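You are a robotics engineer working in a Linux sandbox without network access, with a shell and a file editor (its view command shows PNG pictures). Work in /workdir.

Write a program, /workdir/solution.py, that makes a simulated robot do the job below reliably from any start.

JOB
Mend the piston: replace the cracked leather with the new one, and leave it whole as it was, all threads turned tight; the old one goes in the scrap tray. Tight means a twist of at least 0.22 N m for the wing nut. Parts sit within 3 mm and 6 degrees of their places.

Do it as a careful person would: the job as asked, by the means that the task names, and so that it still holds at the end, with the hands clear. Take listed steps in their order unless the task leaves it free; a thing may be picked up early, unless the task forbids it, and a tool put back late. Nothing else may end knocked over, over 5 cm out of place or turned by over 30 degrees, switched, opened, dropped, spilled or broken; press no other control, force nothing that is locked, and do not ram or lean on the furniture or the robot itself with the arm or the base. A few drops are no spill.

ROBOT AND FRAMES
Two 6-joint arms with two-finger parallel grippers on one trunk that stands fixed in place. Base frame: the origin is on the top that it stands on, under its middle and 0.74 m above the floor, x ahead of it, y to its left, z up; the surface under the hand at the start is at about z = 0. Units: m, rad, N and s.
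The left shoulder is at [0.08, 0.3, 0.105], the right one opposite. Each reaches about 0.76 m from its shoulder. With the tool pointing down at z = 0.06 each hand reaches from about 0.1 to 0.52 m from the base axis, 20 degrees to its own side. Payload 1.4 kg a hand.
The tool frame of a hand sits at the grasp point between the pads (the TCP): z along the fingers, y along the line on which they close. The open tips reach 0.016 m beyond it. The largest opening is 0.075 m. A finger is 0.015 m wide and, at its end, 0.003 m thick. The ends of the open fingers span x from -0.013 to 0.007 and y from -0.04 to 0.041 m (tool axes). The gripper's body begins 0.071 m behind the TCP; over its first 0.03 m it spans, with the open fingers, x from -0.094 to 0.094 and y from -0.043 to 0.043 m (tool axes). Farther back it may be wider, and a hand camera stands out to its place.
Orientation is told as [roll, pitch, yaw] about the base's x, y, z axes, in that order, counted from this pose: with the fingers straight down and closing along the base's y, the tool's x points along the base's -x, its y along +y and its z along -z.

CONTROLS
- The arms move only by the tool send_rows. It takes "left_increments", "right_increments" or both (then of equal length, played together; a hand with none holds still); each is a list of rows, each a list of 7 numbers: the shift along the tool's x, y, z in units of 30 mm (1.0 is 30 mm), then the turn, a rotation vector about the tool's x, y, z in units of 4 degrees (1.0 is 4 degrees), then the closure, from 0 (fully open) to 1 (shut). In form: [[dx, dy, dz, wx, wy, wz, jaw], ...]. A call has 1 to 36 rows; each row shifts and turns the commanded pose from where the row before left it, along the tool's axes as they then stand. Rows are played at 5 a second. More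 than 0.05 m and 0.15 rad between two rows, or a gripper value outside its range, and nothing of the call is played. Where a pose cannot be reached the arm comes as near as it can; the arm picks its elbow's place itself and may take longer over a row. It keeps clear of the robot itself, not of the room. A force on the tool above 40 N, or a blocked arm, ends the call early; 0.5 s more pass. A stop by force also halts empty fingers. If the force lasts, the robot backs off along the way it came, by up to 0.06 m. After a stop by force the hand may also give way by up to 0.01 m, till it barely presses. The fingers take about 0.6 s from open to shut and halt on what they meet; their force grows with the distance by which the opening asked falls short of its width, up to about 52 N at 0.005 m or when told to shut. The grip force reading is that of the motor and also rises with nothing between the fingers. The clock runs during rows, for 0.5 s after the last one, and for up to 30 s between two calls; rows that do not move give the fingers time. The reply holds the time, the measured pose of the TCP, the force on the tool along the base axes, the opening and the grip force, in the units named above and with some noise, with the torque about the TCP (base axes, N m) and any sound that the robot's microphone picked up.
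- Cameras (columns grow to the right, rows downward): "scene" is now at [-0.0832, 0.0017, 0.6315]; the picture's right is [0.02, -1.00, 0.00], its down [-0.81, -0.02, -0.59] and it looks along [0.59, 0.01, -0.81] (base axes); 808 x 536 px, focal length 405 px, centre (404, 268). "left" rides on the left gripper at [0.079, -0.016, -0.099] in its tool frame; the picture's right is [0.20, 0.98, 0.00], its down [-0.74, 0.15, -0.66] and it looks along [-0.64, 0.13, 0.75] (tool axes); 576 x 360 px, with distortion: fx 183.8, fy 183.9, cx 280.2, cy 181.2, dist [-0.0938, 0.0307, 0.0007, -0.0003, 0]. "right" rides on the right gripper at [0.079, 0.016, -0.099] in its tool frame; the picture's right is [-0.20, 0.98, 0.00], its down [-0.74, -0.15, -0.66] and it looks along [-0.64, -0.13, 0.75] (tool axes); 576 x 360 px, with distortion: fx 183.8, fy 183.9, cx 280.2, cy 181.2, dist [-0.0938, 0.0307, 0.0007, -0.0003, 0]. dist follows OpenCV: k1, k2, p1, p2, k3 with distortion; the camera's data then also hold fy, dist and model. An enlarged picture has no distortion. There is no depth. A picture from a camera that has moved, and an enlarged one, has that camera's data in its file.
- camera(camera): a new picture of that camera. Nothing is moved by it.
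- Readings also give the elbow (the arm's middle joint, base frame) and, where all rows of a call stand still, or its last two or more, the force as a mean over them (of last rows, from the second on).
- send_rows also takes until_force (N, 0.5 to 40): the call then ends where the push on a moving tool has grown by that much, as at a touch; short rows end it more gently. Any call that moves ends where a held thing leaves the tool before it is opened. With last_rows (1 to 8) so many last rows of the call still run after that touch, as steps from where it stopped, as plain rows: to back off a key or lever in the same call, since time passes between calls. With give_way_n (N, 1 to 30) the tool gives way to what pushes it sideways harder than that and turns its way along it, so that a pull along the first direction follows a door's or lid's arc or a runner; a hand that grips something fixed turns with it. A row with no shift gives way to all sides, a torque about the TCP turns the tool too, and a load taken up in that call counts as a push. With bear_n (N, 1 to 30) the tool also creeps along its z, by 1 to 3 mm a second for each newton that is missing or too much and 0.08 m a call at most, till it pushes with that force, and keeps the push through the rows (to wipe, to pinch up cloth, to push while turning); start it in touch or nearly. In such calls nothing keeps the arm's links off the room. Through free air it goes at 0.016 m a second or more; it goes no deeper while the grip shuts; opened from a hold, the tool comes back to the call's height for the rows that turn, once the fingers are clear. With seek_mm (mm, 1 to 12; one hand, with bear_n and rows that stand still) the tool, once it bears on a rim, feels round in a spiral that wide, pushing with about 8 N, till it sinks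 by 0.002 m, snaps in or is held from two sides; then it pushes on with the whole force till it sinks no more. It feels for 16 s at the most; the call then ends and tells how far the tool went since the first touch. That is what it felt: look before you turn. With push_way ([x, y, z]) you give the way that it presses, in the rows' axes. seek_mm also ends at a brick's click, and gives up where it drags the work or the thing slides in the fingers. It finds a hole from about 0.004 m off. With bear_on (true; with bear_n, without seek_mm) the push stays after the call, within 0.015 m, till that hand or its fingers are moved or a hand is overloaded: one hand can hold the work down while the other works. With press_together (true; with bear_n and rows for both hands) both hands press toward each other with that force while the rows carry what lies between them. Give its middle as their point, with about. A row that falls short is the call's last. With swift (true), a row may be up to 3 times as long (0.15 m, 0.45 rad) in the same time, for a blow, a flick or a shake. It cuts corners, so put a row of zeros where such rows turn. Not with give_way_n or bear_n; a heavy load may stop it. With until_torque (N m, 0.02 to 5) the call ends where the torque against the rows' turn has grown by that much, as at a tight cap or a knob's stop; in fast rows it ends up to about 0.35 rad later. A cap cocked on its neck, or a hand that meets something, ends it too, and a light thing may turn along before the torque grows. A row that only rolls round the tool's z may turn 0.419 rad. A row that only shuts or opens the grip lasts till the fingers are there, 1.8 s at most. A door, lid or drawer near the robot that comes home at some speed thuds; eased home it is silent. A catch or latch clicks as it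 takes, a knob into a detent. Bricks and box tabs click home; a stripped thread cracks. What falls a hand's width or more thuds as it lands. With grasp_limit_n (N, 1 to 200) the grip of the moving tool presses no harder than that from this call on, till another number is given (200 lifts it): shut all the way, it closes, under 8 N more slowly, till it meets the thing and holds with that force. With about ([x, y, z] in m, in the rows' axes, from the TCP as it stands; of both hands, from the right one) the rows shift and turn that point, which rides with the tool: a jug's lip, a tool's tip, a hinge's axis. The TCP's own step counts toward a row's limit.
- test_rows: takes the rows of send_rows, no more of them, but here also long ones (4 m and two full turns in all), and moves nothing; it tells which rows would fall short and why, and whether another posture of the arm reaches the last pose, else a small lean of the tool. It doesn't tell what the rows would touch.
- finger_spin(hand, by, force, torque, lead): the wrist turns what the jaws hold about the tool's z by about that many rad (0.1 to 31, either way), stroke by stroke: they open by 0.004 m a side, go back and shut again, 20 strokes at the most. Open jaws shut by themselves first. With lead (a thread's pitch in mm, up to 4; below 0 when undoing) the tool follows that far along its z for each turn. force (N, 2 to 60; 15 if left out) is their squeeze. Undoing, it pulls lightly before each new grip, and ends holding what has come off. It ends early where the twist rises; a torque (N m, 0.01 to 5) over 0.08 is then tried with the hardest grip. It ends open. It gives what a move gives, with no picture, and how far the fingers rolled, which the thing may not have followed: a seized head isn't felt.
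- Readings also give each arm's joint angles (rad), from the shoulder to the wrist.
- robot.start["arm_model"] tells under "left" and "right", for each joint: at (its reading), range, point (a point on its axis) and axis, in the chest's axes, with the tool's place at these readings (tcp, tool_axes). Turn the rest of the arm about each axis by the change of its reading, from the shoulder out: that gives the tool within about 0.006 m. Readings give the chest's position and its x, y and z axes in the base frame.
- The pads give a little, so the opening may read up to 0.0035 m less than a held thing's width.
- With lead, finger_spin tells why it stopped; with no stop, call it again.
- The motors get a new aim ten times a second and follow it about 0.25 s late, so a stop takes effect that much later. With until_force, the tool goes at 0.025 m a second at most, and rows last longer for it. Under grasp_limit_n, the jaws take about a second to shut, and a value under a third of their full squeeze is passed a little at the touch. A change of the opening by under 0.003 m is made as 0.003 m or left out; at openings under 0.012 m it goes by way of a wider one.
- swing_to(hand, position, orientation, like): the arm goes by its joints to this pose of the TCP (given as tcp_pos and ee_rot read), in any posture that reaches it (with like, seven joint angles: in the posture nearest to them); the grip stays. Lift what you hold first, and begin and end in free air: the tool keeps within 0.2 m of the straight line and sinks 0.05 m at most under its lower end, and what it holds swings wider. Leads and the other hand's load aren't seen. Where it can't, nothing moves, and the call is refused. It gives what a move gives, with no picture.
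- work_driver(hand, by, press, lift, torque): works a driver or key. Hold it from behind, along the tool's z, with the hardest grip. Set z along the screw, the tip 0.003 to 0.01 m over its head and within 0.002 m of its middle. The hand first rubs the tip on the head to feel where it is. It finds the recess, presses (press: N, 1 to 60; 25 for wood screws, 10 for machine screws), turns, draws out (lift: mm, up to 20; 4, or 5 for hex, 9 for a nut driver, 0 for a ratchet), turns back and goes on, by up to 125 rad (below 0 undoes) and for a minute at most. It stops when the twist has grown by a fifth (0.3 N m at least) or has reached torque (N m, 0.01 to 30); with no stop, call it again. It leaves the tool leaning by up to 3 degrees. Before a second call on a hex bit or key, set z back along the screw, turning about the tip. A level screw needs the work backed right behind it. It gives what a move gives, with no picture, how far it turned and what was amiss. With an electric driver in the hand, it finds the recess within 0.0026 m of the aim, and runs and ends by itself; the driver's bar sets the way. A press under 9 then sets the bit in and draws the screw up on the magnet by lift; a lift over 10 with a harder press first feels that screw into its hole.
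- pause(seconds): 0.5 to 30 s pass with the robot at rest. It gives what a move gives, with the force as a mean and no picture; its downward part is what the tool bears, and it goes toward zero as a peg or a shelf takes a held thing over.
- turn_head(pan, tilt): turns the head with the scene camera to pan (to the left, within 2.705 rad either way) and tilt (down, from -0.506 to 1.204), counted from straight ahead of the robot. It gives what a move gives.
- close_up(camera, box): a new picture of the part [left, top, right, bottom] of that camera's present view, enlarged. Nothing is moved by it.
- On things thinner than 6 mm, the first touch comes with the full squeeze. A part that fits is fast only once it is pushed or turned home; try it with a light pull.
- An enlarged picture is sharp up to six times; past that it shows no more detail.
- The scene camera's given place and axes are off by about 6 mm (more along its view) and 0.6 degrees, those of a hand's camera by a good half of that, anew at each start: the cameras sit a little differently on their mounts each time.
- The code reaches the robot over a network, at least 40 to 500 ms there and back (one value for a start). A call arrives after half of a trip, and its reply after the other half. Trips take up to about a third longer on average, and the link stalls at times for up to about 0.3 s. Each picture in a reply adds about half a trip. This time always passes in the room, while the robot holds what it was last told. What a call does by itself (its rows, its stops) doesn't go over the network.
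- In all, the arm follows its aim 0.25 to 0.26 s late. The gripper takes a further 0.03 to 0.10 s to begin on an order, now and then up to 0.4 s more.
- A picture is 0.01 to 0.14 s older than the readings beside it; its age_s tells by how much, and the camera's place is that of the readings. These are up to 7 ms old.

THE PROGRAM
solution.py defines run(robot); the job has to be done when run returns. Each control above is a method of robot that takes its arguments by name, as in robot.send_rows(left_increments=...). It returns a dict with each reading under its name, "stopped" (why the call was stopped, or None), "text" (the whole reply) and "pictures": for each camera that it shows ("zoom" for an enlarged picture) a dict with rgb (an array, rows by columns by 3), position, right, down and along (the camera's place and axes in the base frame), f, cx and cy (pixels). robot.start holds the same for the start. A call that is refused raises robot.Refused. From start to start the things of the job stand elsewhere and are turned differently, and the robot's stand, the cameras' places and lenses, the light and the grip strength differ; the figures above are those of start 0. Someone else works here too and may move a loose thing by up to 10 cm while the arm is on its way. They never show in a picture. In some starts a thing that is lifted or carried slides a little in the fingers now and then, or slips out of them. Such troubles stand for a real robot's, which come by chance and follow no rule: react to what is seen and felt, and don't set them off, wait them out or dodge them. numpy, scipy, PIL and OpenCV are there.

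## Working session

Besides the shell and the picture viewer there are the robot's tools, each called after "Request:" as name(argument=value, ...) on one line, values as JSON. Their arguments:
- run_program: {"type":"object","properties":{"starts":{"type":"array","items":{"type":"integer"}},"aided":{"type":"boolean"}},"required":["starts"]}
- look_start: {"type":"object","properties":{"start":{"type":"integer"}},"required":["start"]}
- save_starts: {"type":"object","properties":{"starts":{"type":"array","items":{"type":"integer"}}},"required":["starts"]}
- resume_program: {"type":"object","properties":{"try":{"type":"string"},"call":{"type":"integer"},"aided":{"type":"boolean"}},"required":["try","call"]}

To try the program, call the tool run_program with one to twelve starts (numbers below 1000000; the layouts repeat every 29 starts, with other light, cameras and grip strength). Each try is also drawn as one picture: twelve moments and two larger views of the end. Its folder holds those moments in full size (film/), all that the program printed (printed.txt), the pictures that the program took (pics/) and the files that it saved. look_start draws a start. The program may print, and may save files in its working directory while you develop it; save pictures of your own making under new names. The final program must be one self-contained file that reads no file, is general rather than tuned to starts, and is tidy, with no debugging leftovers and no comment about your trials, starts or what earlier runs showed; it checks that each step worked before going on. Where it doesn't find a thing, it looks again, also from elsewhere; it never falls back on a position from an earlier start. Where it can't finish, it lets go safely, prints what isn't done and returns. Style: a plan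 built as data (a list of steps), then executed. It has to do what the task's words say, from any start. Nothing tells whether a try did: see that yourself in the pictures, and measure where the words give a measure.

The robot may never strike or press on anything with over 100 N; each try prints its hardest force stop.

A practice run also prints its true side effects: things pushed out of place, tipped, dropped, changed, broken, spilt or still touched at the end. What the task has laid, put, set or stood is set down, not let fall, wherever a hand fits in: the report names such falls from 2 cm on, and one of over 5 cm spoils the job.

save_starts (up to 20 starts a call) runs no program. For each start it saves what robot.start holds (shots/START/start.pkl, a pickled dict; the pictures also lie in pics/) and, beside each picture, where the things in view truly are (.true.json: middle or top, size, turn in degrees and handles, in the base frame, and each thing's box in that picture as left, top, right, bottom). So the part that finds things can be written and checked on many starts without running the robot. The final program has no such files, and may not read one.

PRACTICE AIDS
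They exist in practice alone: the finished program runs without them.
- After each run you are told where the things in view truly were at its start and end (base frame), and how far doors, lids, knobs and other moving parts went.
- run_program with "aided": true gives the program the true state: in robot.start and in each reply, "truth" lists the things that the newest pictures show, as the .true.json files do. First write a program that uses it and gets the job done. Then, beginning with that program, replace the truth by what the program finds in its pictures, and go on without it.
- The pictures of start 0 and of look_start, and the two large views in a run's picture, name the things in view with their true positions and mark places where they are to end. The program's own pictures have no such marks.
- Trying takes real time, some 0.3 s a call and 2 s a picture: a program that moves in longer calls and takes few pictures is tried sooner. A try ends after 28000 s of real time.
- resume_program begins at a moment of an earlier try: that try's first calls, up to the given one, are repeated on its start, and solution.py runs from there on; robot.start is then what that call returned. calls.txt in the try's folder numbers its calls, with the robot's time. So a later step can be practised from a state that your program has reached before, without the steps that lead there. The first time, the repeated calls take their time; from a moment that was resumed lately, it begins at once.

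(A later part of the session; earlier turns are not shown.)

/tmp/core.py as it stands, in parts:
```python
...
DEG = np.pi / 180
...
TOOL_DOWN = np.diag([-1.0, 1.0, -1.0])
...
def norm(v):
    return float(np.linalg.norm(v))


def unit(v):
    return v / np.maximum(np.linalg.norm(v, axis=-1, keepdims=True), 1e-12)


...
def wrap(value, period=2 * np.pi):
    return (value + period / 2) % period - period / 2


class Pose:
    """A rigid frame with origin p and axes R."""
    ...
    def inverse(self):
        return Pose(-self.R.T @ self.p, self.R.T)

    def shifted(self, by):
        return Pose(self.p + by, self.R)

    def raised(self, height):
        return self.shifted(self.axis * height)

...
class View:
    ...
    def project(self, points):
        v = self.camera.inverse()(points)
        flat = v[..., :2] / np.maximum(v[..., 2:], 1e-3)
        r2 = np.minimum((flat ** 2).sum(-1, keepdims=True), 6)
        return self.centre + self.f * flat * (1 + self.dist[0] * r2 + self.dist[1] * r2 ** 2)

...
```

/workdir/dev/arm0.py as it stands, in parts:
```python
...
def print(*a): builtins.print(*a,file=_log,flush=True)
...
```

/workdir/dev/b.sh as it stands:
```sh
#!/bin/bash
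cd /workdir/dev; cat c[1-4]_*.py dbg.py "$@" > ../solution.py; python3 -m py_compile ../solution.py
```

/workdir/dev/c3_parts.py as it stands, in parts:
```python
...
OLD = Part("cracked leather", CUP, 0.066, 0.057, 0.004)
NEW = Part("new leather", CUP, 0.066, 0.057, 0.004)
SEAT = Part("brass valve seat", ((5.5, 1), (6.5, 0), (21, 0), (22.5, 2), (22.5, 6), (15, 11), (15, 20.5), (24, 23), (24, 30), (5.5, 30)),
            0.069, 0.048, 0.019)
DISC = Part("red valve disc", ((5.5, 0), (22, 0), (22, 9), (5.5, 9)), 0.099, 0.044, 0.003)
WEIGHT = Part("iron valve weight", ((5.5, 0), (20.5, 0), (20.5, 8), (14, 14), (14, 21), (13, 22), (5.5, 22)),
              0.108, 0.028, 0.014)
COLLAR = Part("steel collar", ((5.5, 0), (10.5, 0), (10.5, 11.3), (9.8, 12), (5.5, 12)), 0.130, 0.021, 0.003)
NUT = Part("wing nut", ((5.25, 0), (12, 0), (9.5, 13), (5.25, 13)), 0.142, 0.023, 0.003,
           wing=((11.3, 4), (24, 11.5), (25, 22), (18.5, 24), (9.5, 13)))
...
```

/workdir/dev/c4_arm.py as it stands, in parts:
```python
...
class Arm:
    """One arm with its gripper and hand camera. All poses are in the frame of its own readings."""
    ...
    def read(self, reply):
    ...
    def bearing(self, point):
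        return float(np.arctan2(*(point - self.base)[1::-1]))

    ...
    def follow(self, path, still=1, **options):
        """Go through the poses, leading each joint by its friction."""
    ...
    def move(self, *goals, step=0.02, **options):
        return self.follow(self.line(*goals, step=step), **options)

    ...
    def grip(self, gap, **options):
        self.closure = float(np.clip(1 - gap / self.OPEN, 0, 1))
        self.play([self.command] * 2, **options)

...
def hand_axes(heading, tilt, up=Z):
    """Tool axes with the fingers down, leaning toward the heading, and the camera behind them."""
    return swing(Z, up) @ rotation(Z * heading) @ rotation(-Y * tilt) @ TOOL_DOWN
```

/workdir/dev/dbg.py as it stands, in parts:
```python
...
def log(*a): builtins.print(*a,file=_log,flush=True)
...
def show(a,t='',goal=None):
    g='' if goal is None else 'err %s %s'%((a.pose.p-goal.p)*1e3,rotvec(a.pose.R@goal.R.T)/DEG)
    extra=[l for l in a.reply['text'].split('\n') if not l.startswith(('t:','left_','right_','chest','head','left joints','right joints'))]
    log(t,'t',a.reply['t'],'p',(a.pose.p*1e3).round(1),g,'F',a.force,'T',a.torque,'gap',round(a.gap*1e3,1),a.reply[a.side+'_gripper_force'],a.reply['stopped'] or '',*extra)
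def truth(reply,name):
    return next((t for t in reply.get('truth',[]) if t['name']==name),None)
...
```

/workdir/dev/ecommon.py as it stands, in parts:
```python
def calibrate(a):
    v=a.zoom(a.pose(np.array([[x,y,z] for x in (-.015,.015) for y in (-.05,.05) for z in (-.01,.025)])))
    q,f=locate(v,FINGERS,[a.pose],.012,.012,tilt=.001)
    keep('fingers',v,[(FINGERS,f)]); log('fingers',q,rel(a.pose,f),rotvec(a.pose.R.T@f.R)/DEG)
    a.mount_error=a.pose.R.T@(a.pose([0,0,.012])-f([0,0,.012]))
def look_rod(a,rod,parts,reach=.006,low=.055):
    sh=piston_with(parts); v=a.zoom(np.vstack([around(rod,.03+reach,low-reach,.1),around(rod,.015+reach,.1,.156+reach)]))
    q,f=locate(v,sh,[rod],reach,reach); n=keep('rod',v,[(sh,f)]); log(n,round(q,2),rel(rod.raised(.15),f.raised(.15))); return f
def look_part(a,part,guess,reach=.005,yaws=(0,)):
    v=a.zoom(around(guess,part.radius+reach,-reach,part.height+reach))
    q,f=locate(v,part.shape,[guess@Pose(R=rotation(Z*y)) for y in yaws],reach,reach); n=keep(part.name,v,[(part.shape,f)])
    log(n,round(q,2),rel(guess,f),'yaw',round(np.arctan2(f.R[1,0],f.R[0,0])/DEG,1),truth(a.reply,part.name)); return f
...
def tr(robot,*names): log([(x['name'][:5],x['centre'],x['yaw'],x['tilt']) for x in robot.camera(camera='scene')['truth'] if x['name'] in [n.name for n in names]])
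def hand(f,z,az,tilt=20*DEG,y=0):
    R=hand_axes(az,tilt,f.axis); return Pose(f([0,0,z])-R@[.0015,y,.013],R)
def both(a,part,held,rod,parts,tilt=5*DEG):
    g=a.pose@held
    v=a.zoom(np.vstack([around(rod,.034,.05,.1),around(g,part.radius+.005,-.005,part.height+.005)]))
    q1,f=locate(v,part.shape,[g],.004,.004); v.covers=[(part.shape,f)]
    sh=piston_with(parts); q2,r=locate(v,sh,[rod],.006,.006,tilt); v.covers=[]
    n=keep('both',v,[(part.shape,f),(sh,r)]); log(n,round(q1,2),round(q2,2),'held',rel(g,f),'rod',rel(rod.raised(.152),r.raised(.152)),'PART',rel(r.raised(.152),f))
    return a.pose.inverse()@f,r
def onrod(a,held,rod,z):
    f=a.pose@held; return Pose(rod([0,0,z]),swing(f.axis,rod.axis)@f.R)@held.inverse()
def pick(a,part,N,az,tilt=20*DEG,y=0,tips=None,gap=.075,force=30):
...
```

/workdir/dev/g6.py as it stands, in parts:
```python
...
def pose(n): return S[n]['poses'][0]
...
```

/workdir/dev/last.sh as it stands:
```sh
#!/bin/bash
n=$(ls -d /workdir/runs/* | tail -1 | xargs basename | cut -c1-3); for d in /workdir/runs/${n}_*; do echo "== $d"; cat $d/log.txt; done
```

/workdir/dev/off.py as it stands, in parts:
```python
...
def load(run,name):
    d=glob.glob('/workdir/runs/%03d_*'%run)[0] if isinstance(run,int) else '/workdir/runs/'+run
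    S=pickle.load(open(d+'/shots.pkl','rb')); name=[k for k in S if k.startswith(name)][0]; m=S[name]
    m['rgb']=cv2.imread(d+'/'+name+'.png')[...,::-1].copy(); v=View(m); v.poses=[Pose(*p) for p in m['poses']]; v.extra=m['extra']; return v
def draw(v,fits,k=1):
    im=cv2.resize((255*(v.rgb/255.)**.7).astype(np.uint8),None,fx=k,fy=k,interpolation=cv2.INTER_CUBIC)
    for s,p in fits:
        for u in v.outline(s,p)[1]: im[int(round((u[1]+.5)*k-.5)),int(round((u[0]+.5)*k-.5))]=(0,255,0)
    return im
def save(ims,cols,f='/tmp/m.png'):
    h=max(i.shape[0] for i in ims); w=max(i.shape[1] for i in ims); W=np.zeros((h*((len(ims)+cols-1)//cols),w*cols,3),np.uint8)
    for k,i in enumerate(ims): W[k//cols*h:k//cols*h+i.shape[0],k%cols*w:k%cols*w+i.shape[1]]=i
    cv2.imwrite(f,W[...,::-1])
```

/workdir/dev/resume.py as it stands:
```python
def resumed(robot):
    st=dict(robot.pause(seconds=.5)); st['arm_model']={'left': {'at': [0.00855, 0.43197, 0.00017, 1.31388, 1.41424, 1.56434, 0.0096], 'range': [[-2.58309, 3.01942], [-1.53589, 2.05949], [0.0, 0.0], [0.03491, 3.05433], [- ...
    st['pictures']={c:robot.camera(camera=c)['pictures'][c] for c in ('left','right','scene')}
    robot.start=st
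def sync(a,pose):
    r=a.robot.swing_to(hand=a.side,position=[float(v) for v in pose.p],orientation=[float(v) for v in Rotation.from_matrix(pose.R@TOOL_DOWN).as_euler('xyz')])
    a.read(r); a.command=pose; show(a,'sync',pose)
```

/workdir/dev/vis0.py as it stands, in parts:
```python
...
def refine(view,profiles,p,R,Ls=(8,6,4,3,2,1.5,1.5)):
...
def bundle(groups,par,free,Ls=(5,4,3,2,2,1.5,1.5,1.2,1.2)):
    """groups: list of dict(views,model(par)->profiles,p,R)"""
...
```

View /tmp/m.png

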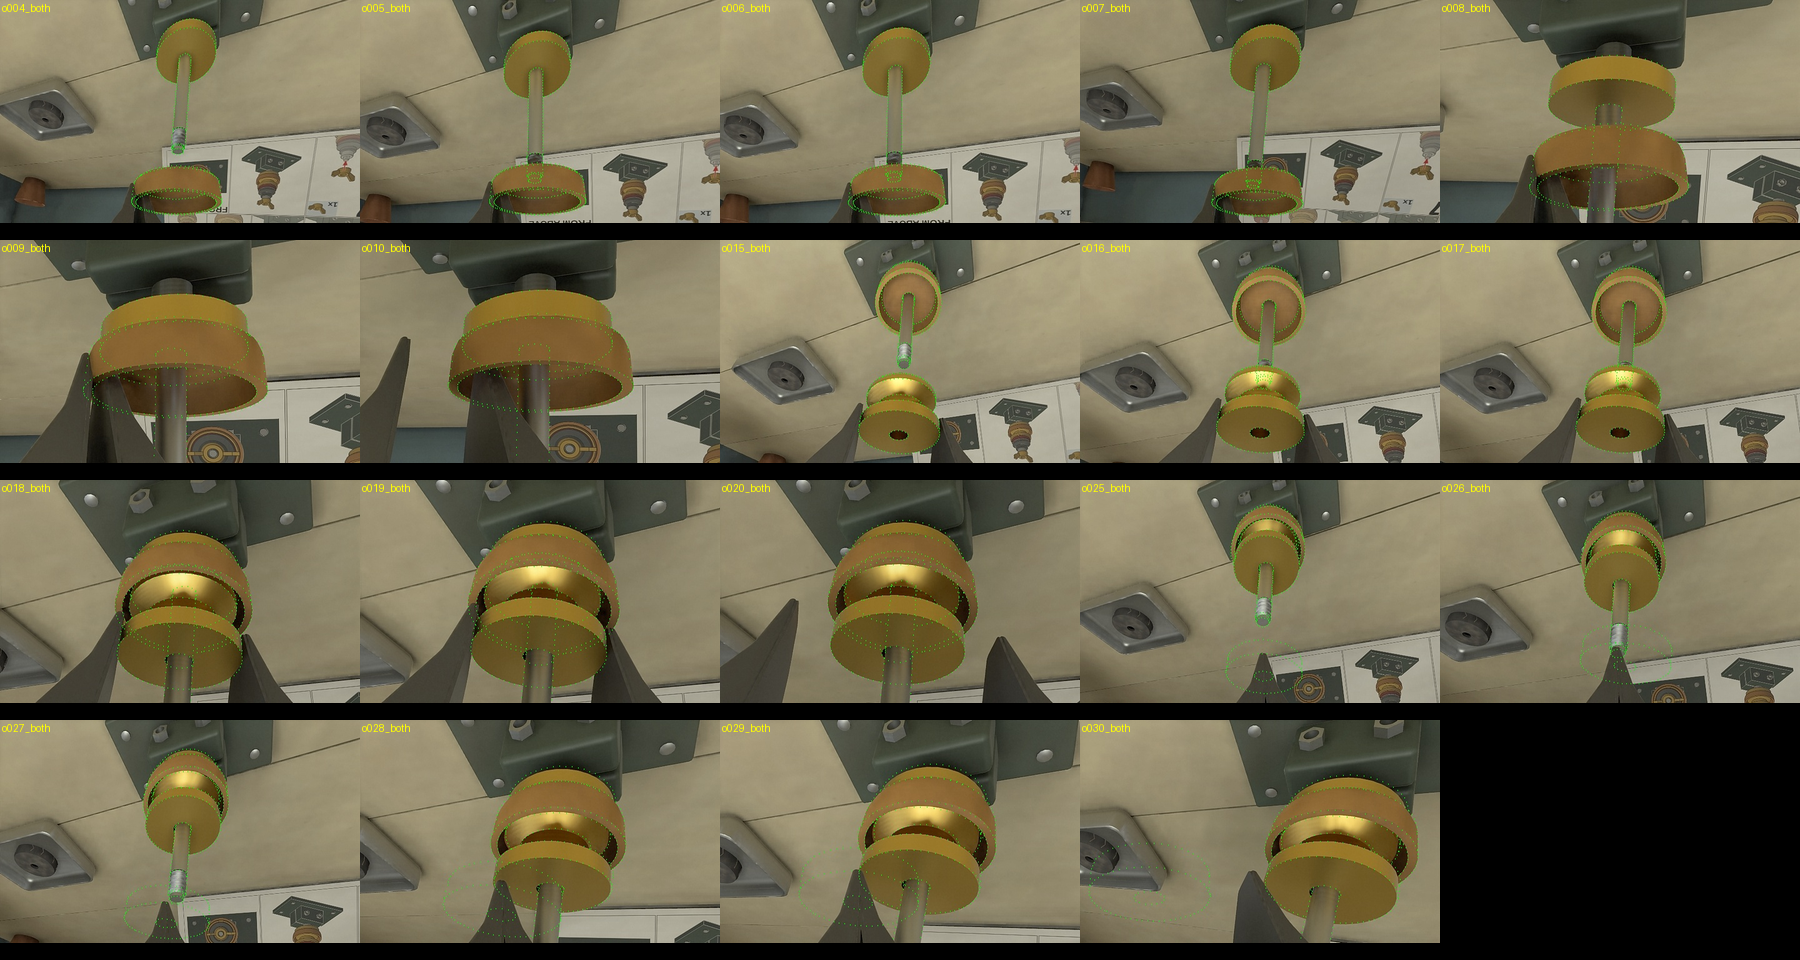

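```bash
cd /workdir/dev; grep -n "75[0-9]\.\|76[0-9]\." ../runs/019_start0/calls.txt | head -8; cat >> ecommon.py <<'E'
def wiggle(a,g,axis,radius,turns=2,n=10):
    u=unit(np.cross(axis,X)); w=np.cross(axis,u); t=np.arange(1,turns*n+1)
    return [g.shifted(radius*min(1,k/(turns*n*.7))*(u*np.cos(k*2*np.pi/n)+w*np.sin(k*2*np.pi/n))) for k in t]+[g]
def align(a,part,held,rod,parts,z=.155,off=np.zeros(3)):
    for i in range(4):
        g=onrod(a,held,rod,z).shifted(off); a.move(g,step=.005); held,rod=both(a,part,held,rod,parts,.3*DEG)
        if norm((rod.inverse()((a.pose@held).p-off))[:2])<.0008: break
    return held,rod
def thread(a,part,held,rod,parts,off=np.zeros(3),deep=.143):
    held,rod=align(a,part,held,rod,parts,off=off)
    g=onrod(a,held,rod,deep).shifted(off); foot=lambda: rod.inverse()((a.pose@held).p)[2]
    a.move(g,step=.002); log('   push',round(foot()*1e3,1),a.force)
    for r in (.0015,.003,.0045):
        if foot()<.1465: break
        a.follow(wiggle(a,g,rod.axis,r)); log('   wiggle',r,round(foot()*1e3,1),a.force)
    return both(a,part,held,rod,parts,.5*DEG)
E
cat > e13.py <<'E'
def run(robot):
    resumed(robot)
    a=Arm(robot,'left'); a.mount_error=np.array([-.0035,-.0007,.0015])
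    P=np.array([.29,.15,0]); az=a.bearing(P); parts=(NEW,SEAT)
    sync(a,hand(Pose(P),.2,az)); rod0=look_rod(a,Pose(P),parts,.02)
    def where(part,N):
        a.move(hand(Pose(N),.2,a.bearing(np.array(N))),hand(Pose(N),.1,a.bearing(np.array(N))))
        t=truth(robot.camera(camera='left'),part.name) or truth(robot.camera(camera='scene'),part.name); log(t); return np.array([*t['centre'][:2],t['foot_top_z'][0]])
    N=where(COLLAR,[.382,.39,0]); held=pick(a,COLLAR,N,a.bearing(N),tips=.004); S=np.array([.33,.3,0])
    a.move(hand(Pose(S),.06,0),hand(Pose(S),.025,0)); a.move(hand(Pose(S),-.02,0),step=.003,until_force=4); a.grip(.075); sync(a,hand(Pose(S),.1,0))
    for part,N in ((DISC,[.251,.462,0]),(WEIGHT,[.382,.39,0]),(COLLAR,S),(NUT,[.285,.382,0])):
        log('=====',part.name); N=where(part,N); h=a.bearing(N)
        if part is NUT:
            a.move(hand(Pose(N),.06,h)); f=look_part(a,NUT,Pose(N),.02,np.arange(0,180,10)*DEG); h+=wrap(np.arctan2(f.R[1,0],f.R[0,0])-h,np.pi)
        held=pick(a,part,N,h,force=40); a.load=1.3 if part is WEIGHT else 0; rod=rod0
        g=hand(rod,.175+part.tips,az+(50*DEG if part is NUT else 0))
        a.move(hand(Pose(N),.18+part.tips,a.bearing(N),30*DEG),g)
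        held,rod=both(a,part,held,rod,parts)
        if part is NUT: break
        for off in ([.0015,0,0],[0,-.002,0],[0,0,0]):
            log('-- off',off); held,rod=thread(a,part,held,rod,parts,np.array(off))
            if any(off): a.move(onrod(a,held,rod,.157),step=.004)
        z=rod.inverse()((a.pose@held).p)[2]
        for z in np.linspace(z,part.seat,int((z-part.seat)/.03)+2)[1:]:
            g=onrod(a,held,rod,z); a.move(g,step=.005); show(a,'down',g); held,rod=both(a,part,held,rod,parts,1*DEG)
        a.load=0; a.grip(.075); a.move(a.pose.shifted(rod.axis*(.18-part.seat))); parts+=(part,); sync(a,hand(Pose(P),.2,az)); rod0=look_rod(a,rod0,parts,.01); tr(robot,part)
    log('held',held.p.tolist(),held.R.tolist(),'rod',rod.p.tolist(),rod.R.tolist(),'cmd',a.command.p.tolist(),a.command.R.tolist())
E
./b.sh ecommon.py resume.py e13.py
```

```text
349:349 750.1 s send_rows
350:350 751.2 s swing_to
351:351 751.4 s close_up
352:352 752.1 s camera
353:353 753.4 s send_rows
354:354 759.3 s send_rows
355:355 759.6 s close_up
356:356 761.4 s send_rows
```

Request:
resume_program(try="019_start0", call=352, aided=true)

```text
start 0: the program ran to its end; ended at 1044 s after 187 calls; force stops 0; side effects: wj wing nut is still touched; picture: runs/020_start0/film.png
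truly, at the start (base frame, m): new leather middle [0.374, 0.094, 0.008], turned -98.0 degrees; brass valve seat middle [0.29, 0.15, 0.084], turned -90.0 degrees; red valve disc middle [0.29, 0.15, 0.104], turned -90.0 degrees; iron valve weight middle [0.29, 0.15, 0.119], turned -90.0 degrees; steel collar middle [0.29, 0.15, 0.136], turned -90.0 degrees; wing nut middle [0.29, 0.15, 0.154], turned -90.0 degrees; cracked leather middle [0.29, 0.15, 0.073], turned -90.0 degrees; scrap top [0.37, -0.1, 0.004], turned -90.0 degrees; piston leaflet middle [0.614, 0.278, 0.133], turned -91.0 degrees; scrap tray middle [0.37, -0.1, 0.012], turned -90.0 degrees; seedling pot middle [0.65, -0.44, 0.043], turned 0.0 degrees
truly, at the end (base frame, m): new leather middle [0.289, 0.15, 0.074], turned -163.0 degrees; brass valve seat middle [0.29, 0.15, 0.085], turned -92.0 degrees; red valve disc middle [0.323, 0.488, 0.005], turned -21.0 degrees; iron valve weight middle [0.29, 0.151, 0.111], turned -90.0 degrees; steel collar middle [0.29, 0.149, 0.128], turned -93.0 degrees; wing nut middle [0.291, 0.15, 0.186], turned 19.0 degrees; cracked leather middle [0.369, -0.099, 0.012], turned 89.0 degrees; scrap top [0.366, -0.094, 0.004], turned -90.0 degrees; scrap tray middle [0.366, -0.094, 0.012], turned -90.0 degrees; piston leaflet middle [0.614, 0.278, 0.133], turned -91.0 degrees; seedling pot middle [0.65, -0.44, 0.043], turned 0.0 degrees
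```

```bash
cd /workdir/dev; ./last.sh | sed 's/yaw.*{.name.*//; s/held d.*PART/PART/' | grep -v '^down\|^sync' | cut -c1-170; tail -1 ../runs/020*/log.txt; tail -1 ../runs/020*/calls.txt
```

```text
== /workdir/runs/020_start0
000_rod 0.77 d [-2.25  8.28  0.86] ax [ 3.28 -0.66]
{'name': 'steel collar', 'centre': [0.382, 0.39, 0.028], 'size': [0.021, 0.021, 0.012], 'yaw': -41.0, 'tilt': 0, 'foot_top_z': [0.022, 0.034]}
001_steel_collar 0.87 d [-2.94 -3.06 -2.37] ax [2.13 0.8 ] 
002_steel_collar 0.83 d [ 1.48 -1.07  1.27] ax [0.66 0.41] 
grip t 774.4 p [377.7 385.6  35.8]  F [-0.9  0.   2.3] T [ 0.05  0.05 -0.02] gap 19.9 30.0 
003_steel_collar 0.74 d [ 2.8   1.93 -1.33] ax [-1.11 -0.14] 
d [-1.06  0.71 17.47] ax [-18.15   0.13]
===== red valve disc
{'name': 'red valve disc', 'centre': [0.251, 0.462, 0.005], 'size': [0.044, 0.044, 0.009], 'yaw': -18.0, 'tilt': 0, 'foot_top_z': [0.0, 0.009]}
004_red_valve_disc 0.06 d [ 27.71  16.39 -10.68] ax [-0.54  0.06] 
005_red_valve_disc 0.05 d [ 2.56 -0.9   0.01] ax [1.56 0.14] 
grip t 802.0 p [282.1 475.5  14.2]  F [-3.2 -2.9  8.1] T [-0.01 -0.04  0.03] gap 0.0 39.7 
006_red_valve_disc 0.07 d [ 3.2  -3.61  6.32] ax [ 1.71 -0.88] 
d [ 5.36 -2.86 17.8 ] ax [-20.58  -2.18]
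007_both 0.13 0.76 PART d [-12.02  -1.26  24.26] ax [-0.53 -2.19]
-- off [0.0015, 0, 0]
008_both 0.13 0.65 PART d [-13.46   6.57   6.58] ax [7.34 2.5 ]
009_both 0.17 0.68 PART d [ 1.24 -1.07 -1.51] ax [ 1.43 -3.34]
010_both 0.18 0.71 PART d [10.4   2.04  3.91] ax [0.36 0.35]
011_both 0.21 0.69 PART d [5.75 2.17 3.81] ax [-1.   -0.38]
   push 143.9 [1.2 1.1 1.8]
012_both 0.24 0.65 PART d [  1.36   1.06 -10.51] ax [-1.81 -4.78]
-- off [0, -0.002, 0]
013_both 0.19 0.7 PART d [ 0.65  2.84 -4.2 ] ax [ 4.43 -3.59]
014_both 0.23 0.7 PART d [-5.28 -3.6  11.74] ax [-2.46  2.54]
015_both 0.24 0.68 PART d [-2.48 -6.01  8.04] ax [2.44 6.15]
016_both 0.28 0.69 PART d [-9.84  1.74 11.61] ax [-1.56  0.33]
   push 141.0 [-0.3 -0.9  1.7]
017_both 0.27 0.65 PART d [-2.81 -1.69 -5.24] ax [-0.37  2.18]
-- off [0, 0, 0]
018_both 0.23 0.7 PART d [-0.47 -1.44  2.78] ax [0.62 1.26]
019_both 0.24 0.71 PART d [ 5.16 -6.55  5.07] ax [-0.56  0.12]
020_both 0.34 0.74 PART d [ 1.18 -6.86  5.99] ax [ 5.35 -0.14]
021_both 0.3 0.7 PART d [2.94 1.06 4.76] ax [-2.8  1.7]
   push 140.5 [ 0.8 -0.1  0.2]
022_both 0.35 0.61 PART d [  1.46  -0.83 -11.48] ax [ 3.45 -1.28]
023_both 0.27 0.63 PART d [ -5.81   4.86 -27.18] ax [-0.17 -1.26]
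024_both 0.21 0.61 PART d [  5.88   4.97 -48.49] ax [ 0.84 -1.13]
025_rod 0.57 d [-1.01 -0.35 -0.06] ax [-0.33  0.21]
[('red v', [0.323, 0.488, 0.005], -21.0, 0)]
===== iron valve weight
{'name': 'iron valve weight', 'centre': [0.382, 0.39, 0.011], 'size': [0.041, 0.041, 0.022], 'yaw': -41.0, 'tilt': 0, 'foot_top_z': [0.0, 0.022]}
026_iron_valve_weight 0.91 d [-3.58 -3.77 -1.68] ax [2.78 1.03] 
027_iron_valve_weight 0.86 d [ 2.37 -0.64  0.53] ax [-0.04  0.06] 
grip t 880.4 p [378.  385.4  25.6]  F [0.1 0.6 4.8] T [-0.11 -0.03 -0.03] gap 26.9 35.6 
028_iron_valve_weight 0.75 d [ 1.11  1.17 -0.37] ax [ 0.1 -0.2] 
d [ 4.04  0.38 27.31] ax [-19.59  -0.19]
029_both 0.77 0.61 PART d [-0.06 -1.68 23.18] ax [-0.97  0.51]
-- off [0.0015, 0, 0]
030_both 0.77 0.53 PART d [-0.48  0.56  3.08] ax [ 0.16 -0.01]
031_both 0.77 0.57 PART d [4.11 0.07 2.69] ax [-0.23 -0.23]
032_both 0.78 0.56 PART d [1.26 0.82 1.88] ax [ 0.49 -0.25]
033_both 0.77 0.57 PART d [1.43 0.9  2.65] ax [ 0.14 -0.3 ]
   push 144.0 [ 1.8  0.3 -0.9]
034_both 0.77 0.56 PART d [ 0.18  0.83 -8.43] ax [0.17 0.05]
-- off [0, -0.002, 0]
035_both 0.77 0.56 PART d [-0.03 -3.01  4.39] ax [-0.08  0.18]
036_both 0.76 0.56 PART d [ 0.53 -1.45  2.84] ax [-0.32 -0.21]
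   push 144.2 [ 1.  -1.3  0.2]
037_both 0.76 0.55 PART d [-0.9  -0.23 -7.98] ax [ 0.04 -0.06]
-- off [0, 0, 0]
038_both 0.78 0.57 PART d [ 0.46 -0.27  3.72] ax [-0.16 -0.06]
   push 144.0 [ 1.8 -0.4  0.1]
039_both 0.74 0.54 PART d [-0.58  0.41 -8.92] ax [-0.17  0.26]
040_both 0.73 0.52 PART d [ -1.1    0.86 -24.28] ax [0.11 0.46]
041_both 0.71 0.5 PART d [ -0.3    0.16 -45.47] ax [ 0.32 -0.75]
042_rod 0.5 d [-0.6   1.    0.74] ax [-0.78  0.29]
[('iron ', [0.29, 0.151, 0.111], -90.0, 0)]
===== steel collar
{'name': 'steel collar', 'centre': [0.33, 0.302, 0.006], 'size': [0.021, 0.021, 0.012], 'yaw': -57.0, 'tilt': 0, 'foot_top_z': [0.0, 0.012]}
043_steel_collar 0.86 d [-4.4  -0.76 -0.74] ax [3.66 0.76] 
044_steel_collar 0.84 d [2.03 0.22 0.16] ax [-0.54  0.02] 
grip t 943.2 p [324.5 300.9  13.9]  F [ 0.1 -0.5  4.2] T [-0.03  0.06  0.02] gap 19.7 34.7 
045_steel_collar 0.75 d [ 3.87 -0.16 -1.56] ax [-1.11 -0.28] 
d [-2.02  0.59 17.66] ax [-18.09  -0.4 ]
046_both 0.86 0.51 PART d [ 3.03 -1.11 23.49] ax [-1.79  0.3 ]
-- off [0.0015, 0, 0]
047_both 0.87 0.48 PART d [-0.64 -0.02  0.38] ax [ 0.24 -0.13]
048_both 0.87 0.46 PART d [-0.17  0.89  3.59] ax [ 0.41 -0.43]
049_both 0.8 0.49 PART d [ 2.   -0.38  3.8 ] ax [0.26 0.19]
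   push 151.1 [0.2 0.4 6. ]
   wiggle 0.0015 143.0 [-0.7  2.4 -2.2]
050_both 0.87 0.46 PART d [  3.51  -1.32 -11.83] ax [-0.49  0.55]
-- off [0, -0.002, 0]
051_both 0.83 0.49 PART d [-0.43 -2.88  3.5 ] ax [0.42 0.07]
052_both 0.9 0.48 PART d [-1.08 -1.73  0.95] ax [-0.09  0.03]
053_both 0.84 0.45 PART d [-2.71 -1.    2.81] ax [ 0.5  -0.23]
054_both 0.8 0.47 PART d [ 0.61 -1.36  3.02] ax [-0.1  -0.29]
   push 151.2 [ 0.8 -0.3  7. ]
   wiggle 0.0015 142.1 [-0.4  0.9 -1.4]
055_both 0.83 0.45 PART d [  4.1   -2.32 -12.87] ax [-1.    0.29]
-- off [0, 0, 0]
056_both 0.84 0.45 PART d [-0.92 -0.08  4.14] ax [ 0.13 -0.24]
057_both 0.83 0.47 PART d [-1.37  0.44 -0.57] ax [0.35 0.03]
058_both 0.81 0.45 PART d [-1.61  2.07  0.84] ax [ 0.21 -0.75]
059_both 0.86 0.47 PART d [-0.7  -0.79  1.25] ax [0.04 0.19]
   push 148.7 [ 0.2 -0.9  5.9]
   wiggle 0.0015 142.9 [-0.2  0.5 -1.2]
060_both 0.87 0.44 PART d [ 2.66 -1.6  -7.74] ax [-0.4   0.13]
061_both 0.81 0.46 PART d [  2.92  -1.68 -19.78] ax [-0.69  0.26]
062_rod 0.5 d [ 1.85 -0.95 -1.35] ax [ 1.04 -0.57]
[('steel', [0.29, 0.149, 0.128], -93.0, 0)]
===== wing nut
{'name': 'wing nut', 'centre': [0.285, 0.382, 0.012], 'size': [0.05, 0.024, 0.024], 'yaw': 86.0, 'tilt': 0, 'foot_top_z': [0.0, 0.024]}
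063_wing_nut 0.91 d [-3.15 -5.48 -1.44] ax [2.77 1.52] 
064_wing_nut 0.86 d [-5.85 -7.72  0.18] ax [3.63 1.4 ] 
065_wing_nut 0.84 d [ 1.1  -2.04  0.71] ax [-0.1   0.09] 
grip t 1034.0 p [283.1 373.8  15.4]  F [-0.1 -1.   3.5] T [0.04 0.   0.  ] gap 22.8 36.6 
066_wing_nut 0.76 d [ 2.02  0.76 -0.22] ax [ 0.02 -0.31] 
d [ 1.67  1.86 15.29] ax [-19.53  -0.47]
067_both 0.85 0.57 PART d [ 2.78  1.55 21.06] ax [ 0.59 -0.13]
held [0.0004588077970315019, 0.000237233522644556, 0.016107199029239586] [[-0.9407828657870126, 0.008824778024329008, -0.3388948549836615], [0.013793177784361179, 0.99982
held [0.0004588077970315019, 0.000237233522644556, 0.016107199029239586] [[-0.9407828657870126, 0.008824778024329008, -0.3388948549836615], [0.013793177784361179, 0.999829768817285, -0.01225486162235399], [0.33872901807814554, -0.016203600821896483, -0.9407444369392892]] rod [0.27800611018605187, 0.16100523893313998, 0.0017062092445226174] [[0.9986319813514487, 0.0011689935217899755, 0.052276182686054315], [0.00022428141720239424, 0.9996451100096055, -0.026638388309536676], [-0.052288770495447785, 0.026613671073900648, 0.9982773146736554]] cmd [0.2880271592017416, 0.15592365993786908, 0.19105387244269229] [[-0.9172544656833231, -0.2910192138227787, 0.2719412847839949], [-0.26728630779262474, 0.9559338176826567, 0.12144367368144986], [-0.29530031298761683, 0.038708570067001846, -0.9546200143265289]]
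539 1043.9 s close_up
```

```bash
cd /workdir/dev; cat > g9.py <<'E'
exec(open('off.py').read())
ims=[]
for n,sh in (('044',COLLAR),('045',COLLAR),('046',COLLAR),('028',WEIGHT),('066',NUT),('067',NUT)):
    v=load(20,n); c=v.project(v.poses[0].raised(.008).p); k=2 if n not in('046','067') else 4
    im=draw(v,[(sh.shape,v.poses[0])],k); x,y=(c*k).astype(int); im=cv2.copyMakeBorder(im,300,300,300,300,0); ims.append(im[y+70:y+530,x:x+600])
save(ims,3)
E
python3 g9.py
```

```text
(no output)
```

View /tmp/m.png

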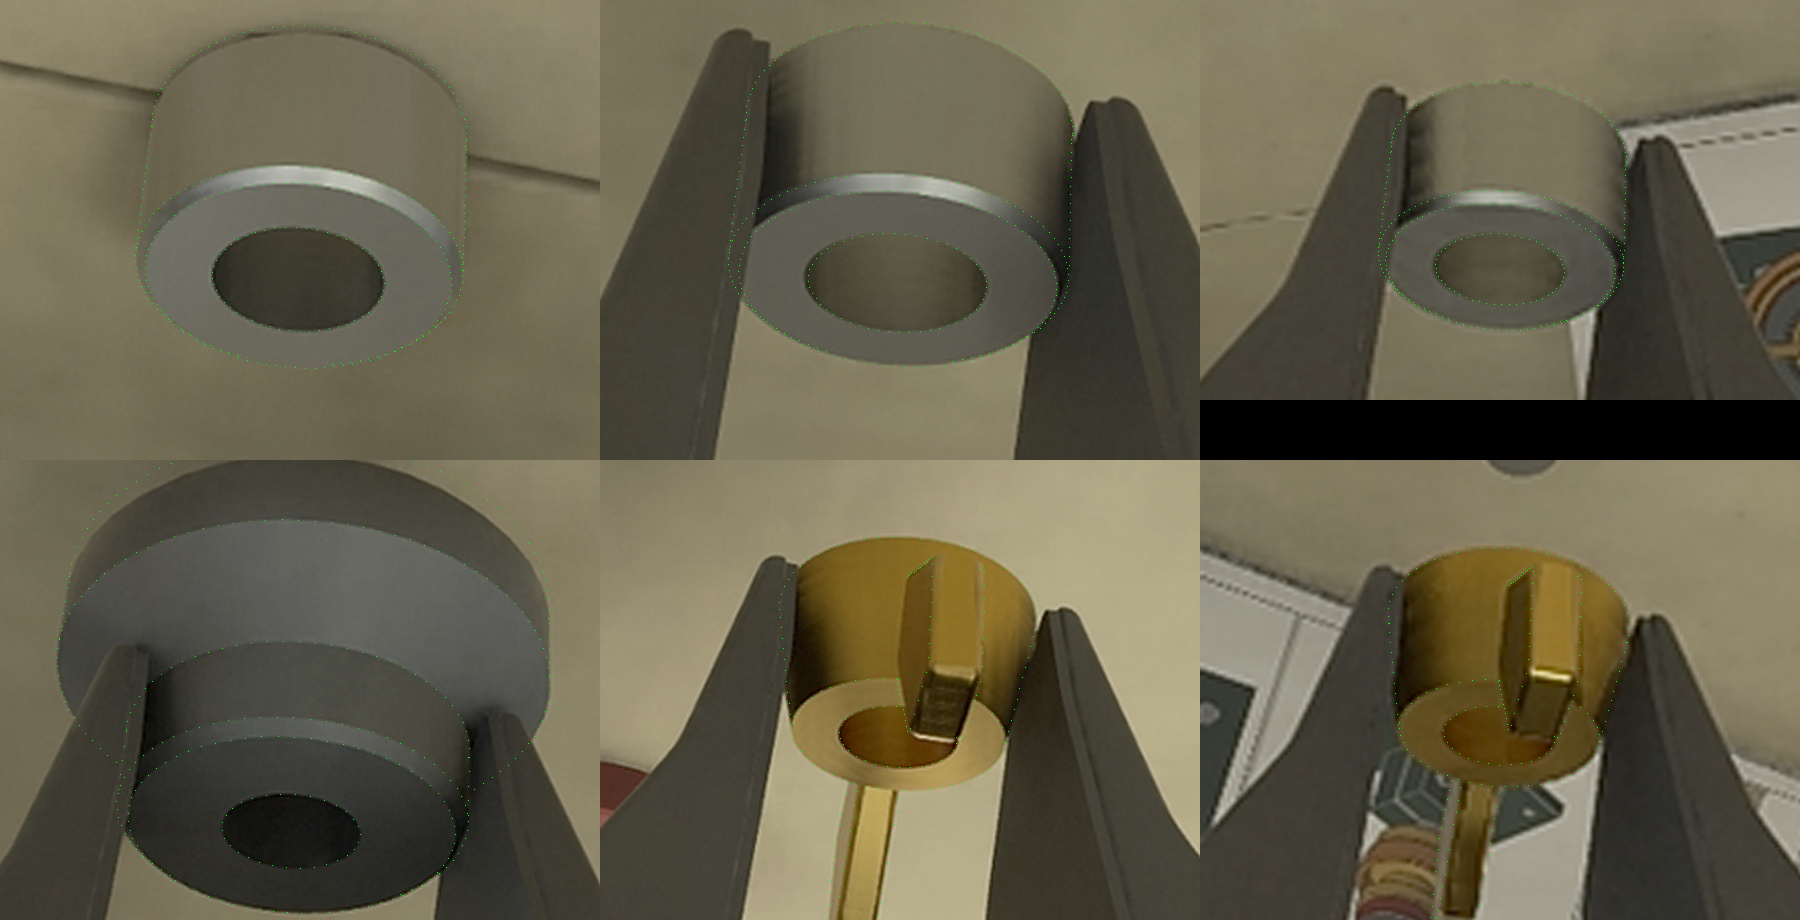

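```bash
cd /workdir/dev; cat > g10.py <<'E'
from vis0 import *
np.set_printoptions(precision=2,suppress=True,linewidth=150)
par=dict(cr=10.5,cb=.7,cc=.7,ccz=.7,ch=5.5,cH=12,wb=1,wr=20.5,wz0=8,wr1=14,wz1=14,wc=1,wcz=1,wh=5.5,wH=22)
class O: pass
def o(q):
    x=O(); x.__dict__.update(q); return x
def weight(q): q=o(q); return [[(q.wh,0),(q.wr-q.wb,0),(q.wr,q.wb),(q.wr,q.wz0),(q.wr1,q.wz1),(q.wr1,q.wH-q.wcz),(q.wr1-q.wc,q.wH),(q.wh,q.wH)]]
def collar(q): q=o(q); return [[(q.ch,0),(q.cr-q.cb,0),(q.cr,q.cb),(q.cr,q.cH-q.ccz),(q.cr-q.cc,q.cH),(q.ch,q.cH)]]
G=[]
def add(m,run,n):
    S=pickle.load(open(glob.glob('/workdir/runs/%03d_*'%run)[0]+'/shots.pkl','rb')); n=[k for k in S if k.startswith(n)][0]
    v=load(run,n); p,R=S[n]['poses'][0]; p0=p
    p,R,q=refine(v,m(par),p,R); G.append(dict(views=[v],model=m,p=p,R=R,p0=p0,n=n))
for n in ('001','002','003','043','044','045'): add(collar,20,n)
for n in ('026','027','028'): add(weight,20,n)
bundle(G,par,[k for k in par if k not in('cr','wr')],(5,4,3,2,2,1.5,1.5,1.2))
print({k:round(float(v),2) for k,v in par.items()})
for g in G: print(g['n'],(g['p']-g['p0'])*1e3)
E
time python3 g10.py
cat > e14.py <<'E'
def run(robot):
    a=Arm(robot,'left'); P=np.array(truth(robot.start,'wing nut')['centre'])*[1,1,0]
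    a.move(Pose([.3,.36,.15],hand_axes(0,0))); calibrate(a)
    az=a.bearing(P); parts=(OLD,SEAT,DISC,WEIGHT,COLLAR)
    a.move(Pose([.3,.3,.21],hand_axes(0,15*DEG)),Pose(P+Z*.205,hand_axes(az,15*DEG)))
    rod=look_rod(a,Pose(P),parts+(NUT,),.025)
    def at(rod,roll,z=.152): return Pose(rod([0,0,z]),hand_axes(az+roll,0,rod.axis))
    nut=look_part(a,NUT,rod.raised(.142),yaws=np.arange(0,180,10)*DEG)
    roll=wrap(np.arctan2(nut.R[1,0],nut.R[0,0])-az,np.pi)
    a.move(at(rod,roll)); rod=look_rod(a,rod,parts+(NUT,)); a.move(at(rod,roll)); a.grip(0,grasp_limit_n=40)
    def st(n,r):
        hy=np.arctan2(*(-a.pose.R[:2,0])[::-1]); log(n,'cmd %.1f hand %.1f'%(r/DEG,(hy-az)/DEG),'Tz %.2f'%(a.torque@rod.axis),'F',a.force,'gap %.1f'%(a.gap*1e3),a.reply['stopped'] or '',[l for l in a.reply['text'].split('\n') if 'sound' in l or 'heard' in l])
    def nutyaw(): 
        f=look_part(a,NUT,Pose(rod([0,0,.142]),a.pose.R@TOOL_DOWN),.004,np.arange(-40,41,10)*DEG); log('   nut yaw',(np.arctan2(f.R[1,0],f.R[0,0])-az)/DEG)
    nutyaw()
    for k in range(14):
        roll+=1.5*DEG; a.follow([at(rod,roll)],still=2); st('ccw',roll)
    roll+=25*DEG; a.move(at(rod,roll)); st('ccw',roll); nutyaw()
    for k in range(60):
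        roll-=(5 if k<5 else 1.5)*DEG; a.follow([at(rod,roll)],still=2); st('cw',roll)
        if k%8==7: nutyaw()
        if abs(a.torque@rod.axis)>1.6: break
    nutyaw()
E
./b.sh ecommon.py e14.py
```

```text
{'cr': 10.5, 'cb': 0.02, 'cc': 0.72, 'ccz': 0.71, 'ch': 5.52, 'cH': 11.42, 'wb': 0.01, 'wr': 20.5, 'wz0': 6.08, 'wr1': 14.02, 'wz1': 12.11, 'wc': 1.05, 'wcz': 1.01, 'wh': 5.5, 'wH': 20.09}
001_steel_collar [-0.73 -0.29  1.34]
002_steel_collar [0.19 0.1  0.46]
003_steel_collar [-1.75 -0.89  1.85]
043_steel_collar [-3.03 -0.55  3.72]
044_steel_collar [0.47 0.07 0.27]
045_steel_collar [-2.02 -0.44  1.9 ]
026_iron_valve_weight [0.14 0.06 1.85]
027_iron_valve_weight [0.02 0.   1.94]
028_iron_valve_weight [0.13 0.04 1.89]
real	0m5.260s
user	0m8.860s
sys	0m0.116s
```

Request:
run_program(starts=[0], aided=true)

```text
start 0: the program ran to its end; ended at 128 s after 94 calls; force stops 0; side effects: wj wing nut is still touched; picture: runs/021_start0/film.png
truly, at the start (base frame, m): new leather middle [0.374, 0.094, 0.008], turned -98.0 degrees; brass valve seat middle [0.29, 0.15, 0.084], turned -90.0 degrees; red valve disc middle [0.29, 0.15, 0.104], turned -90.0 degrees; iron valve weight middle [0.29, 0.15, 0.119], turned -90.0 degrees; steel collar middle [0.29, 0.15, 0.136], turned -90.0 degrees; wing nut middle [0.29, 0.15, 0.154], turned -90.0 degrees; cracked leather middle [0.29, 0.15, 0.073], turned -90.0 degrees; scrap top [0.37, -0.1, 0.004], turned -90.0 degrees; piston leaflet middle [0.614, 0.278, 0.133], turned -91.0 degrees; scrap tray middle [0.37, -0.1, 0.012], turned -90.0 degrees; seedling pot middle [0.65, -0.44, 0.043], turned 0.0 degrees
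truly, at the end (base frame, m): new leather middle [0.374, 0.094, 0.008], turned -98.0 degrees; brass valve seat middle [0.29, 0.15, 0.084], turned -90.0 degrees; red valve disc middle [0.29, 0.15, 0.104], turned -91.0 degrees; iron valve weight middle [0.29, 0.15, 0.119], turned -91.0 degrees; steel collar middle [0.29, 0.15, 0.136], turned -92.0 degrees; wing nut middle [0.29, 0.15, 0.154], turned -121.0 degrees; cracked leather middle [0.29, 0.15, 0.073], turned -90.0 degrees; scrap top [0.37, -0.1, 0.004], turned -90.0 degrees; scrap tray middle [0.37, -0.1, 0.012], turned -90.0 degrees; seedling pot middle [0.65, -0.44, 0.043], turned 0.0 degrees; piston leaflet middle [0.614, 0.278, 0.133], turned -91.0 degrees
```

```bash
cd /workdir/dev; ./last.sh | sed 's/{.name.*//' | grep -v _wing | cut -c1-170; cat ../runs/021*/printed.txt | head
```

```text
== /workdir/runs/021_start0
fingers 0.7924834483570152 d [ 3.48  0.64 -1.52] ax [0. 0.] [-0.   0.   0.6]
001_rod 0.86 d [-1.29  7.35  0.75] ax [ 3.23 -0.46]
003_rod 0.79 d [ 4.13 -1.77  2.5 ] ax [0.38 0.14]
   nut yaw -57.328195097396
ccw cmd -56.0 hand -56.8 Tz -0.13 F [-0.1  1.4 -3.4] gap 22.8  []
ccw cmd -54.5 hand -55.4 Tz -0.11 F [-1.1  0.7  0.6] gap 22.8  []
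ccw cmd -53.0 hand -53.8 Tz -0.14 F [-1.6  0.6 -0.9] gap 22.8  []
ccw cmd -51.5 hand -52.2 Tz -0.15 F [-1.3  1.5  0.3] gap 22.8  []
ccw cmd -50.0 hand -50.7 Tz -0.12 F [-1.8  0.8  0.1] gap 22.8  []
ccw cmd -48.5 hand -49.5 Tz -0.15 F [-2.   0.4 -0.6] gap 22.8  []
ccw cmd -47.0 hand -47.8 Tz -0.12 F [-1.5  1.8 -0.1] gap 22.8  []
ccw cmd -45.5 hand -46.4 Tz -0.12 F [-1.2  1.7  0.4] gap 22.8  []
ccw cmd -44.0 hand -44.7 Tz -0.06 F [-2.4  0.9  0. ] gap 22.8  []
ccw cmd -42.5 hand -43.1 Tz -0.11 F [-2.4  1.2 -0.7] gap 22.8  []
ccw cmd -41.0 hand -41.6 Tz -0.10 F [-3.2  1.3 -0.7] gap 22.8  []
ccw cmd -39.5 hand -40.1 Tz -0.06 F [-1.5  0.9  0.1] gap 22.8  []
ccw cmd -38.0 hand -38.6 Tz -0.04 F [-1.9  0.6 -0.8] gap 22.8  []
ccw cmd -36.5 hand -37.2 Tz -0.07 F [-2.1  0.6 -1.1] gap 22.8  []
ccw cmd -11.5 hand -12.1 Tz -0.08 F [-0.2  0.6 -0.6] gap 22.8  []
   nut yaw -12.635146772688262
cw cmd -16.5 hand -16.0 Tz 0.07 F [ 3.2 -1.1  2.6] gap 22.8  []
cw cmd -21.5 hand -21.3 Tz 0.02 F [ 1.6 -1.5  2. ] gap 22.8  []
cw cmd -26.5 hand -26.2 Tz 0.06 F [ 2.2 -0.5  2.7] gap 22.8  []
cw cmd -31.5 hand -31.1 Tz 0.06 F [ 1.1 -2.2  2.4] gap 22.8  []
cw cmd -36.5 hand -36.2 Tz 0.08 F [ 1.5 -1.8  1.9] gap 22.8  []
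cw cmd -38.0 hand -37.7 Tz 0.07 F [-2.   1.3  0.8] gap 22.8  []
cw cmd -39.5 hand -38.8 Tz 0.07 F [ 2.6 -0.5  3.1] gap 22.8  []
cw cmd -41.0 hand -40.5 Tz 0.07 F [-1.9  1.5  0. ] gap 22.8  []
   nut yaw -40.90888040599133
cw cmd -42.5 hand -42.0 Tz 0.09 F [ 3.  -0.8  2.7] gap 22.8  []
cw cmd -44.0 hand -43.3 Tz 0.08 F [ 2.2 -2.3  2. ] gap 22.8  []
cw cmd -45.5 hand -44.5 Tz 0.12 F [ 1.6 -1.2  1.4] gap 22.8  []
cw cmd -47.0 hand -46.0 Tz 0.11 F [ 0.2  0.9 -1.7] gap 22.8  []
cw cmd -48.5 hand -47.9 Tz 0.05 F [ 0.9 -1.6  1.8] gap 22.8  []
cw cmd -50.0 hand -48.8 Tz 0.14 F [-0.8 -0.3 -1.3] gap 22.8  []
cw cmd -51.5 hand -50.4 Tz 0.15 F [1.9 0.1 1.6] gap 22.8  []
cw cmd -53.0 hand -51.8 Tz 0.13 F [ 2.2 -1.   1.6] gap 22.8  []
   nut yaw -51.82447210620232
cw cmd -54.5 hand -53.3 Tz 0.24 F [ 1.6  0.  -0.7] gap 22.8  []
cw cmd -56.0 hand -55.1 Tz 0.13 F [ 2.5 -0.6  2.1] gap 22.8  []
cw cmd -57.5 hand -56.2 Tz 0.15 F [-2.2  1.6  0.6] gap 22.8  []
cw cmd -59.0 hand -57.4 Tz 0.24 F [ 1.1 -0.1  1.4] gap 22.8  []
cw cmd -60.5 hand -59.3 Tz 0.20 F [ 1.5 -2.   1.1] gap 22.8  []
cw cmd -62.0 hand -60.9 Tz 0.17 F [-1.1  1.3 -0.1] gap 22.8  []
cw cmd -63.5 hand -62.1 Tz 0.15 F [ 0.8 -0.5 -0.7] gap 22.8  []
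cw cmd -65.0 hand -64.1 Tz 0.16 F [1.1 0.1 1.3] gap 22.8  []
   nut yaw -55.08263641033707
cw cmd -66.5 hand -65.3 Tz 0.13 F [ 1.2 -0.2 -1.2] gap 22.6  []
cw cmd -68.0 hand -66.8 Tz 0.14 F [ 1.4 -1.9  1.5] gap 22.6  []
cw cmd -69.5 hand -68.2 Tz 0.17 F [1.3 0.6 0.7] gap 22.6  []
cw cmd -71.0 hand -69.5 Tz 0.20 F [ 0.3 -0.7 -0.4] gap 22.6  []
cw cmd -72.5 hand -71.0 Tz 0.23 F [ 1.  -0.1  1.3] gap 22.6  []
cw cmd -74.0 hand -72.0 Tz 0.23 F [ 2.1 -0.1 -1. ] gap 22.6  []
cw cmd -75.5 hand -74.2 Tz 0.19 F [ 1.9 -0.8  1.8] gap 22.6  []
cw cmd -77.0 hand -75.0 Tz 0.26 F [-0.1  0.  -3.6] gap 22.6  []
   nut yaw -44.67775349576851
cw cmd -78.5 hand -76.5 Tz 0.26 F [ 1.  -1.2  2.3] gap 22.6  []
cw cmd -80.0 hand -78.2 Tz 0.25 F [-0.1 -0.6 -2.2] gap 22.6  []
cw cmd -81.5 hand -79.8 Tz 0.26 F [ 1.7 -0.6  0.6] gap 22.6  []
cw cmd -83.0 hand -80.9 Tz 0.22 F [ 2.3  0.  -1.2] gap 22.6  []
cw cmd -84.5 hand -82.8 Tz 0.22 F [ 2.1  0.  -0.7] gap 22.6  []
cw cmd -86.0 hand -84.3 Tz 0.23 F [ 1.5  1.1 -3.2] gap 22.6  []
cw cmd -87.5 hand -85.6 Tz 0.21 F [ 1.7 -1.   1.2] gap 22.8  []
cw cmd -89.0 hand -86.7 Tz 0.30 F [ 0.4  0.5 -4.5] gap 22.8  []
   nut yaw -64.45770919674938
cw cmd -90.5 hand -88.0 Tz 0.34 F [1.4 0.3 0.2] gap 22.8  []
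cw cmd -92.0 hand -89.2 Tz 0.38 F [ 1.5 -1.1 -0.8] gap 22.8  []
cw cmd -93.5 hand -91.1 Tz 0.35 F [1.8 0.1 1.3] gap 22.8  []
cw cmd -95.0 hand -92.4 Tz 0.45 F [ 1.2 -1.4  1. ] gap 22.8  []
cw cmd -96.5 hand -93.6 Tz 0.40 F [ 1.7 -1.4  1.2] gap 22.8  []
cw cmd -98.0 hand -94.9 Tz 0.52 F [ 1.6 -2.1  0.3] gap 22.8  []
cw cmd -99.5 hand -96.9 Tz 0.46 F [ 2.8 -1.3  2.2] gap 22.8  []
cw cmd -101.0 hand -97.7 Tz 0.54 F [ 2.3 -2.   1. ] gap 22.8  []
   nut yaw -70.49775685075075
cw cmd -102.5 hand -99.4 Tz 0.49 F [ 2.  -3.5  2.2] gap 22.8  []
cw cmd -104.0 hand -100.5 Tz 0.62 F [ 2.  -2.5  0.3] gap 22.8  []
cw cmd -105.5 hand -101.4 Tz 0.64 F [ 1.6 -3.7  0.9] gap 22.8  []
cw cmd -107.0 hand -103.0 Tz 0.70 F [ 2.6 -3.4  1.4] gap 22.8  []
cw cmd -108.5 hand -104.4 Tz 0.73 F [ 2.5 -3.9  1.2] gap 23.0  []
cw cmd -110.0 hand -105.5 Tz 0.78 F [ 0.5 -2.  -2.6] gap 23.0  []
cw cmd -111.5 hand -107.1 Tz 0.86 F [ 2.6 -4.1 -0.1] gap 23.0  []
cw cmd -113.0 hand -108.1 Tz 0.89 F [ 5.  -5.7  1.2] gap 23.3  []
   nut yaw -81.03239302437419
cw cmd -114.5 hand -110.0 Tz 0.86 F [ 2.4 -3.4  0.2] gap 23.3  []
cw cmd -116.0 hand -111.4 Tz 0.89 F [ 3.4 -3.7  1.5] gap 23.3  []
cw cmd -117.5 hand -112.0 Tz 0.93 F [ 1.  -2.3 -3.4] gap 23.3  []
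cw cmd -119.0 hand -115.4 Tz 0.73 F [ 1.9 -3.6  2.6] gap 23.3  []
   nut yaw -87.778025601158
```

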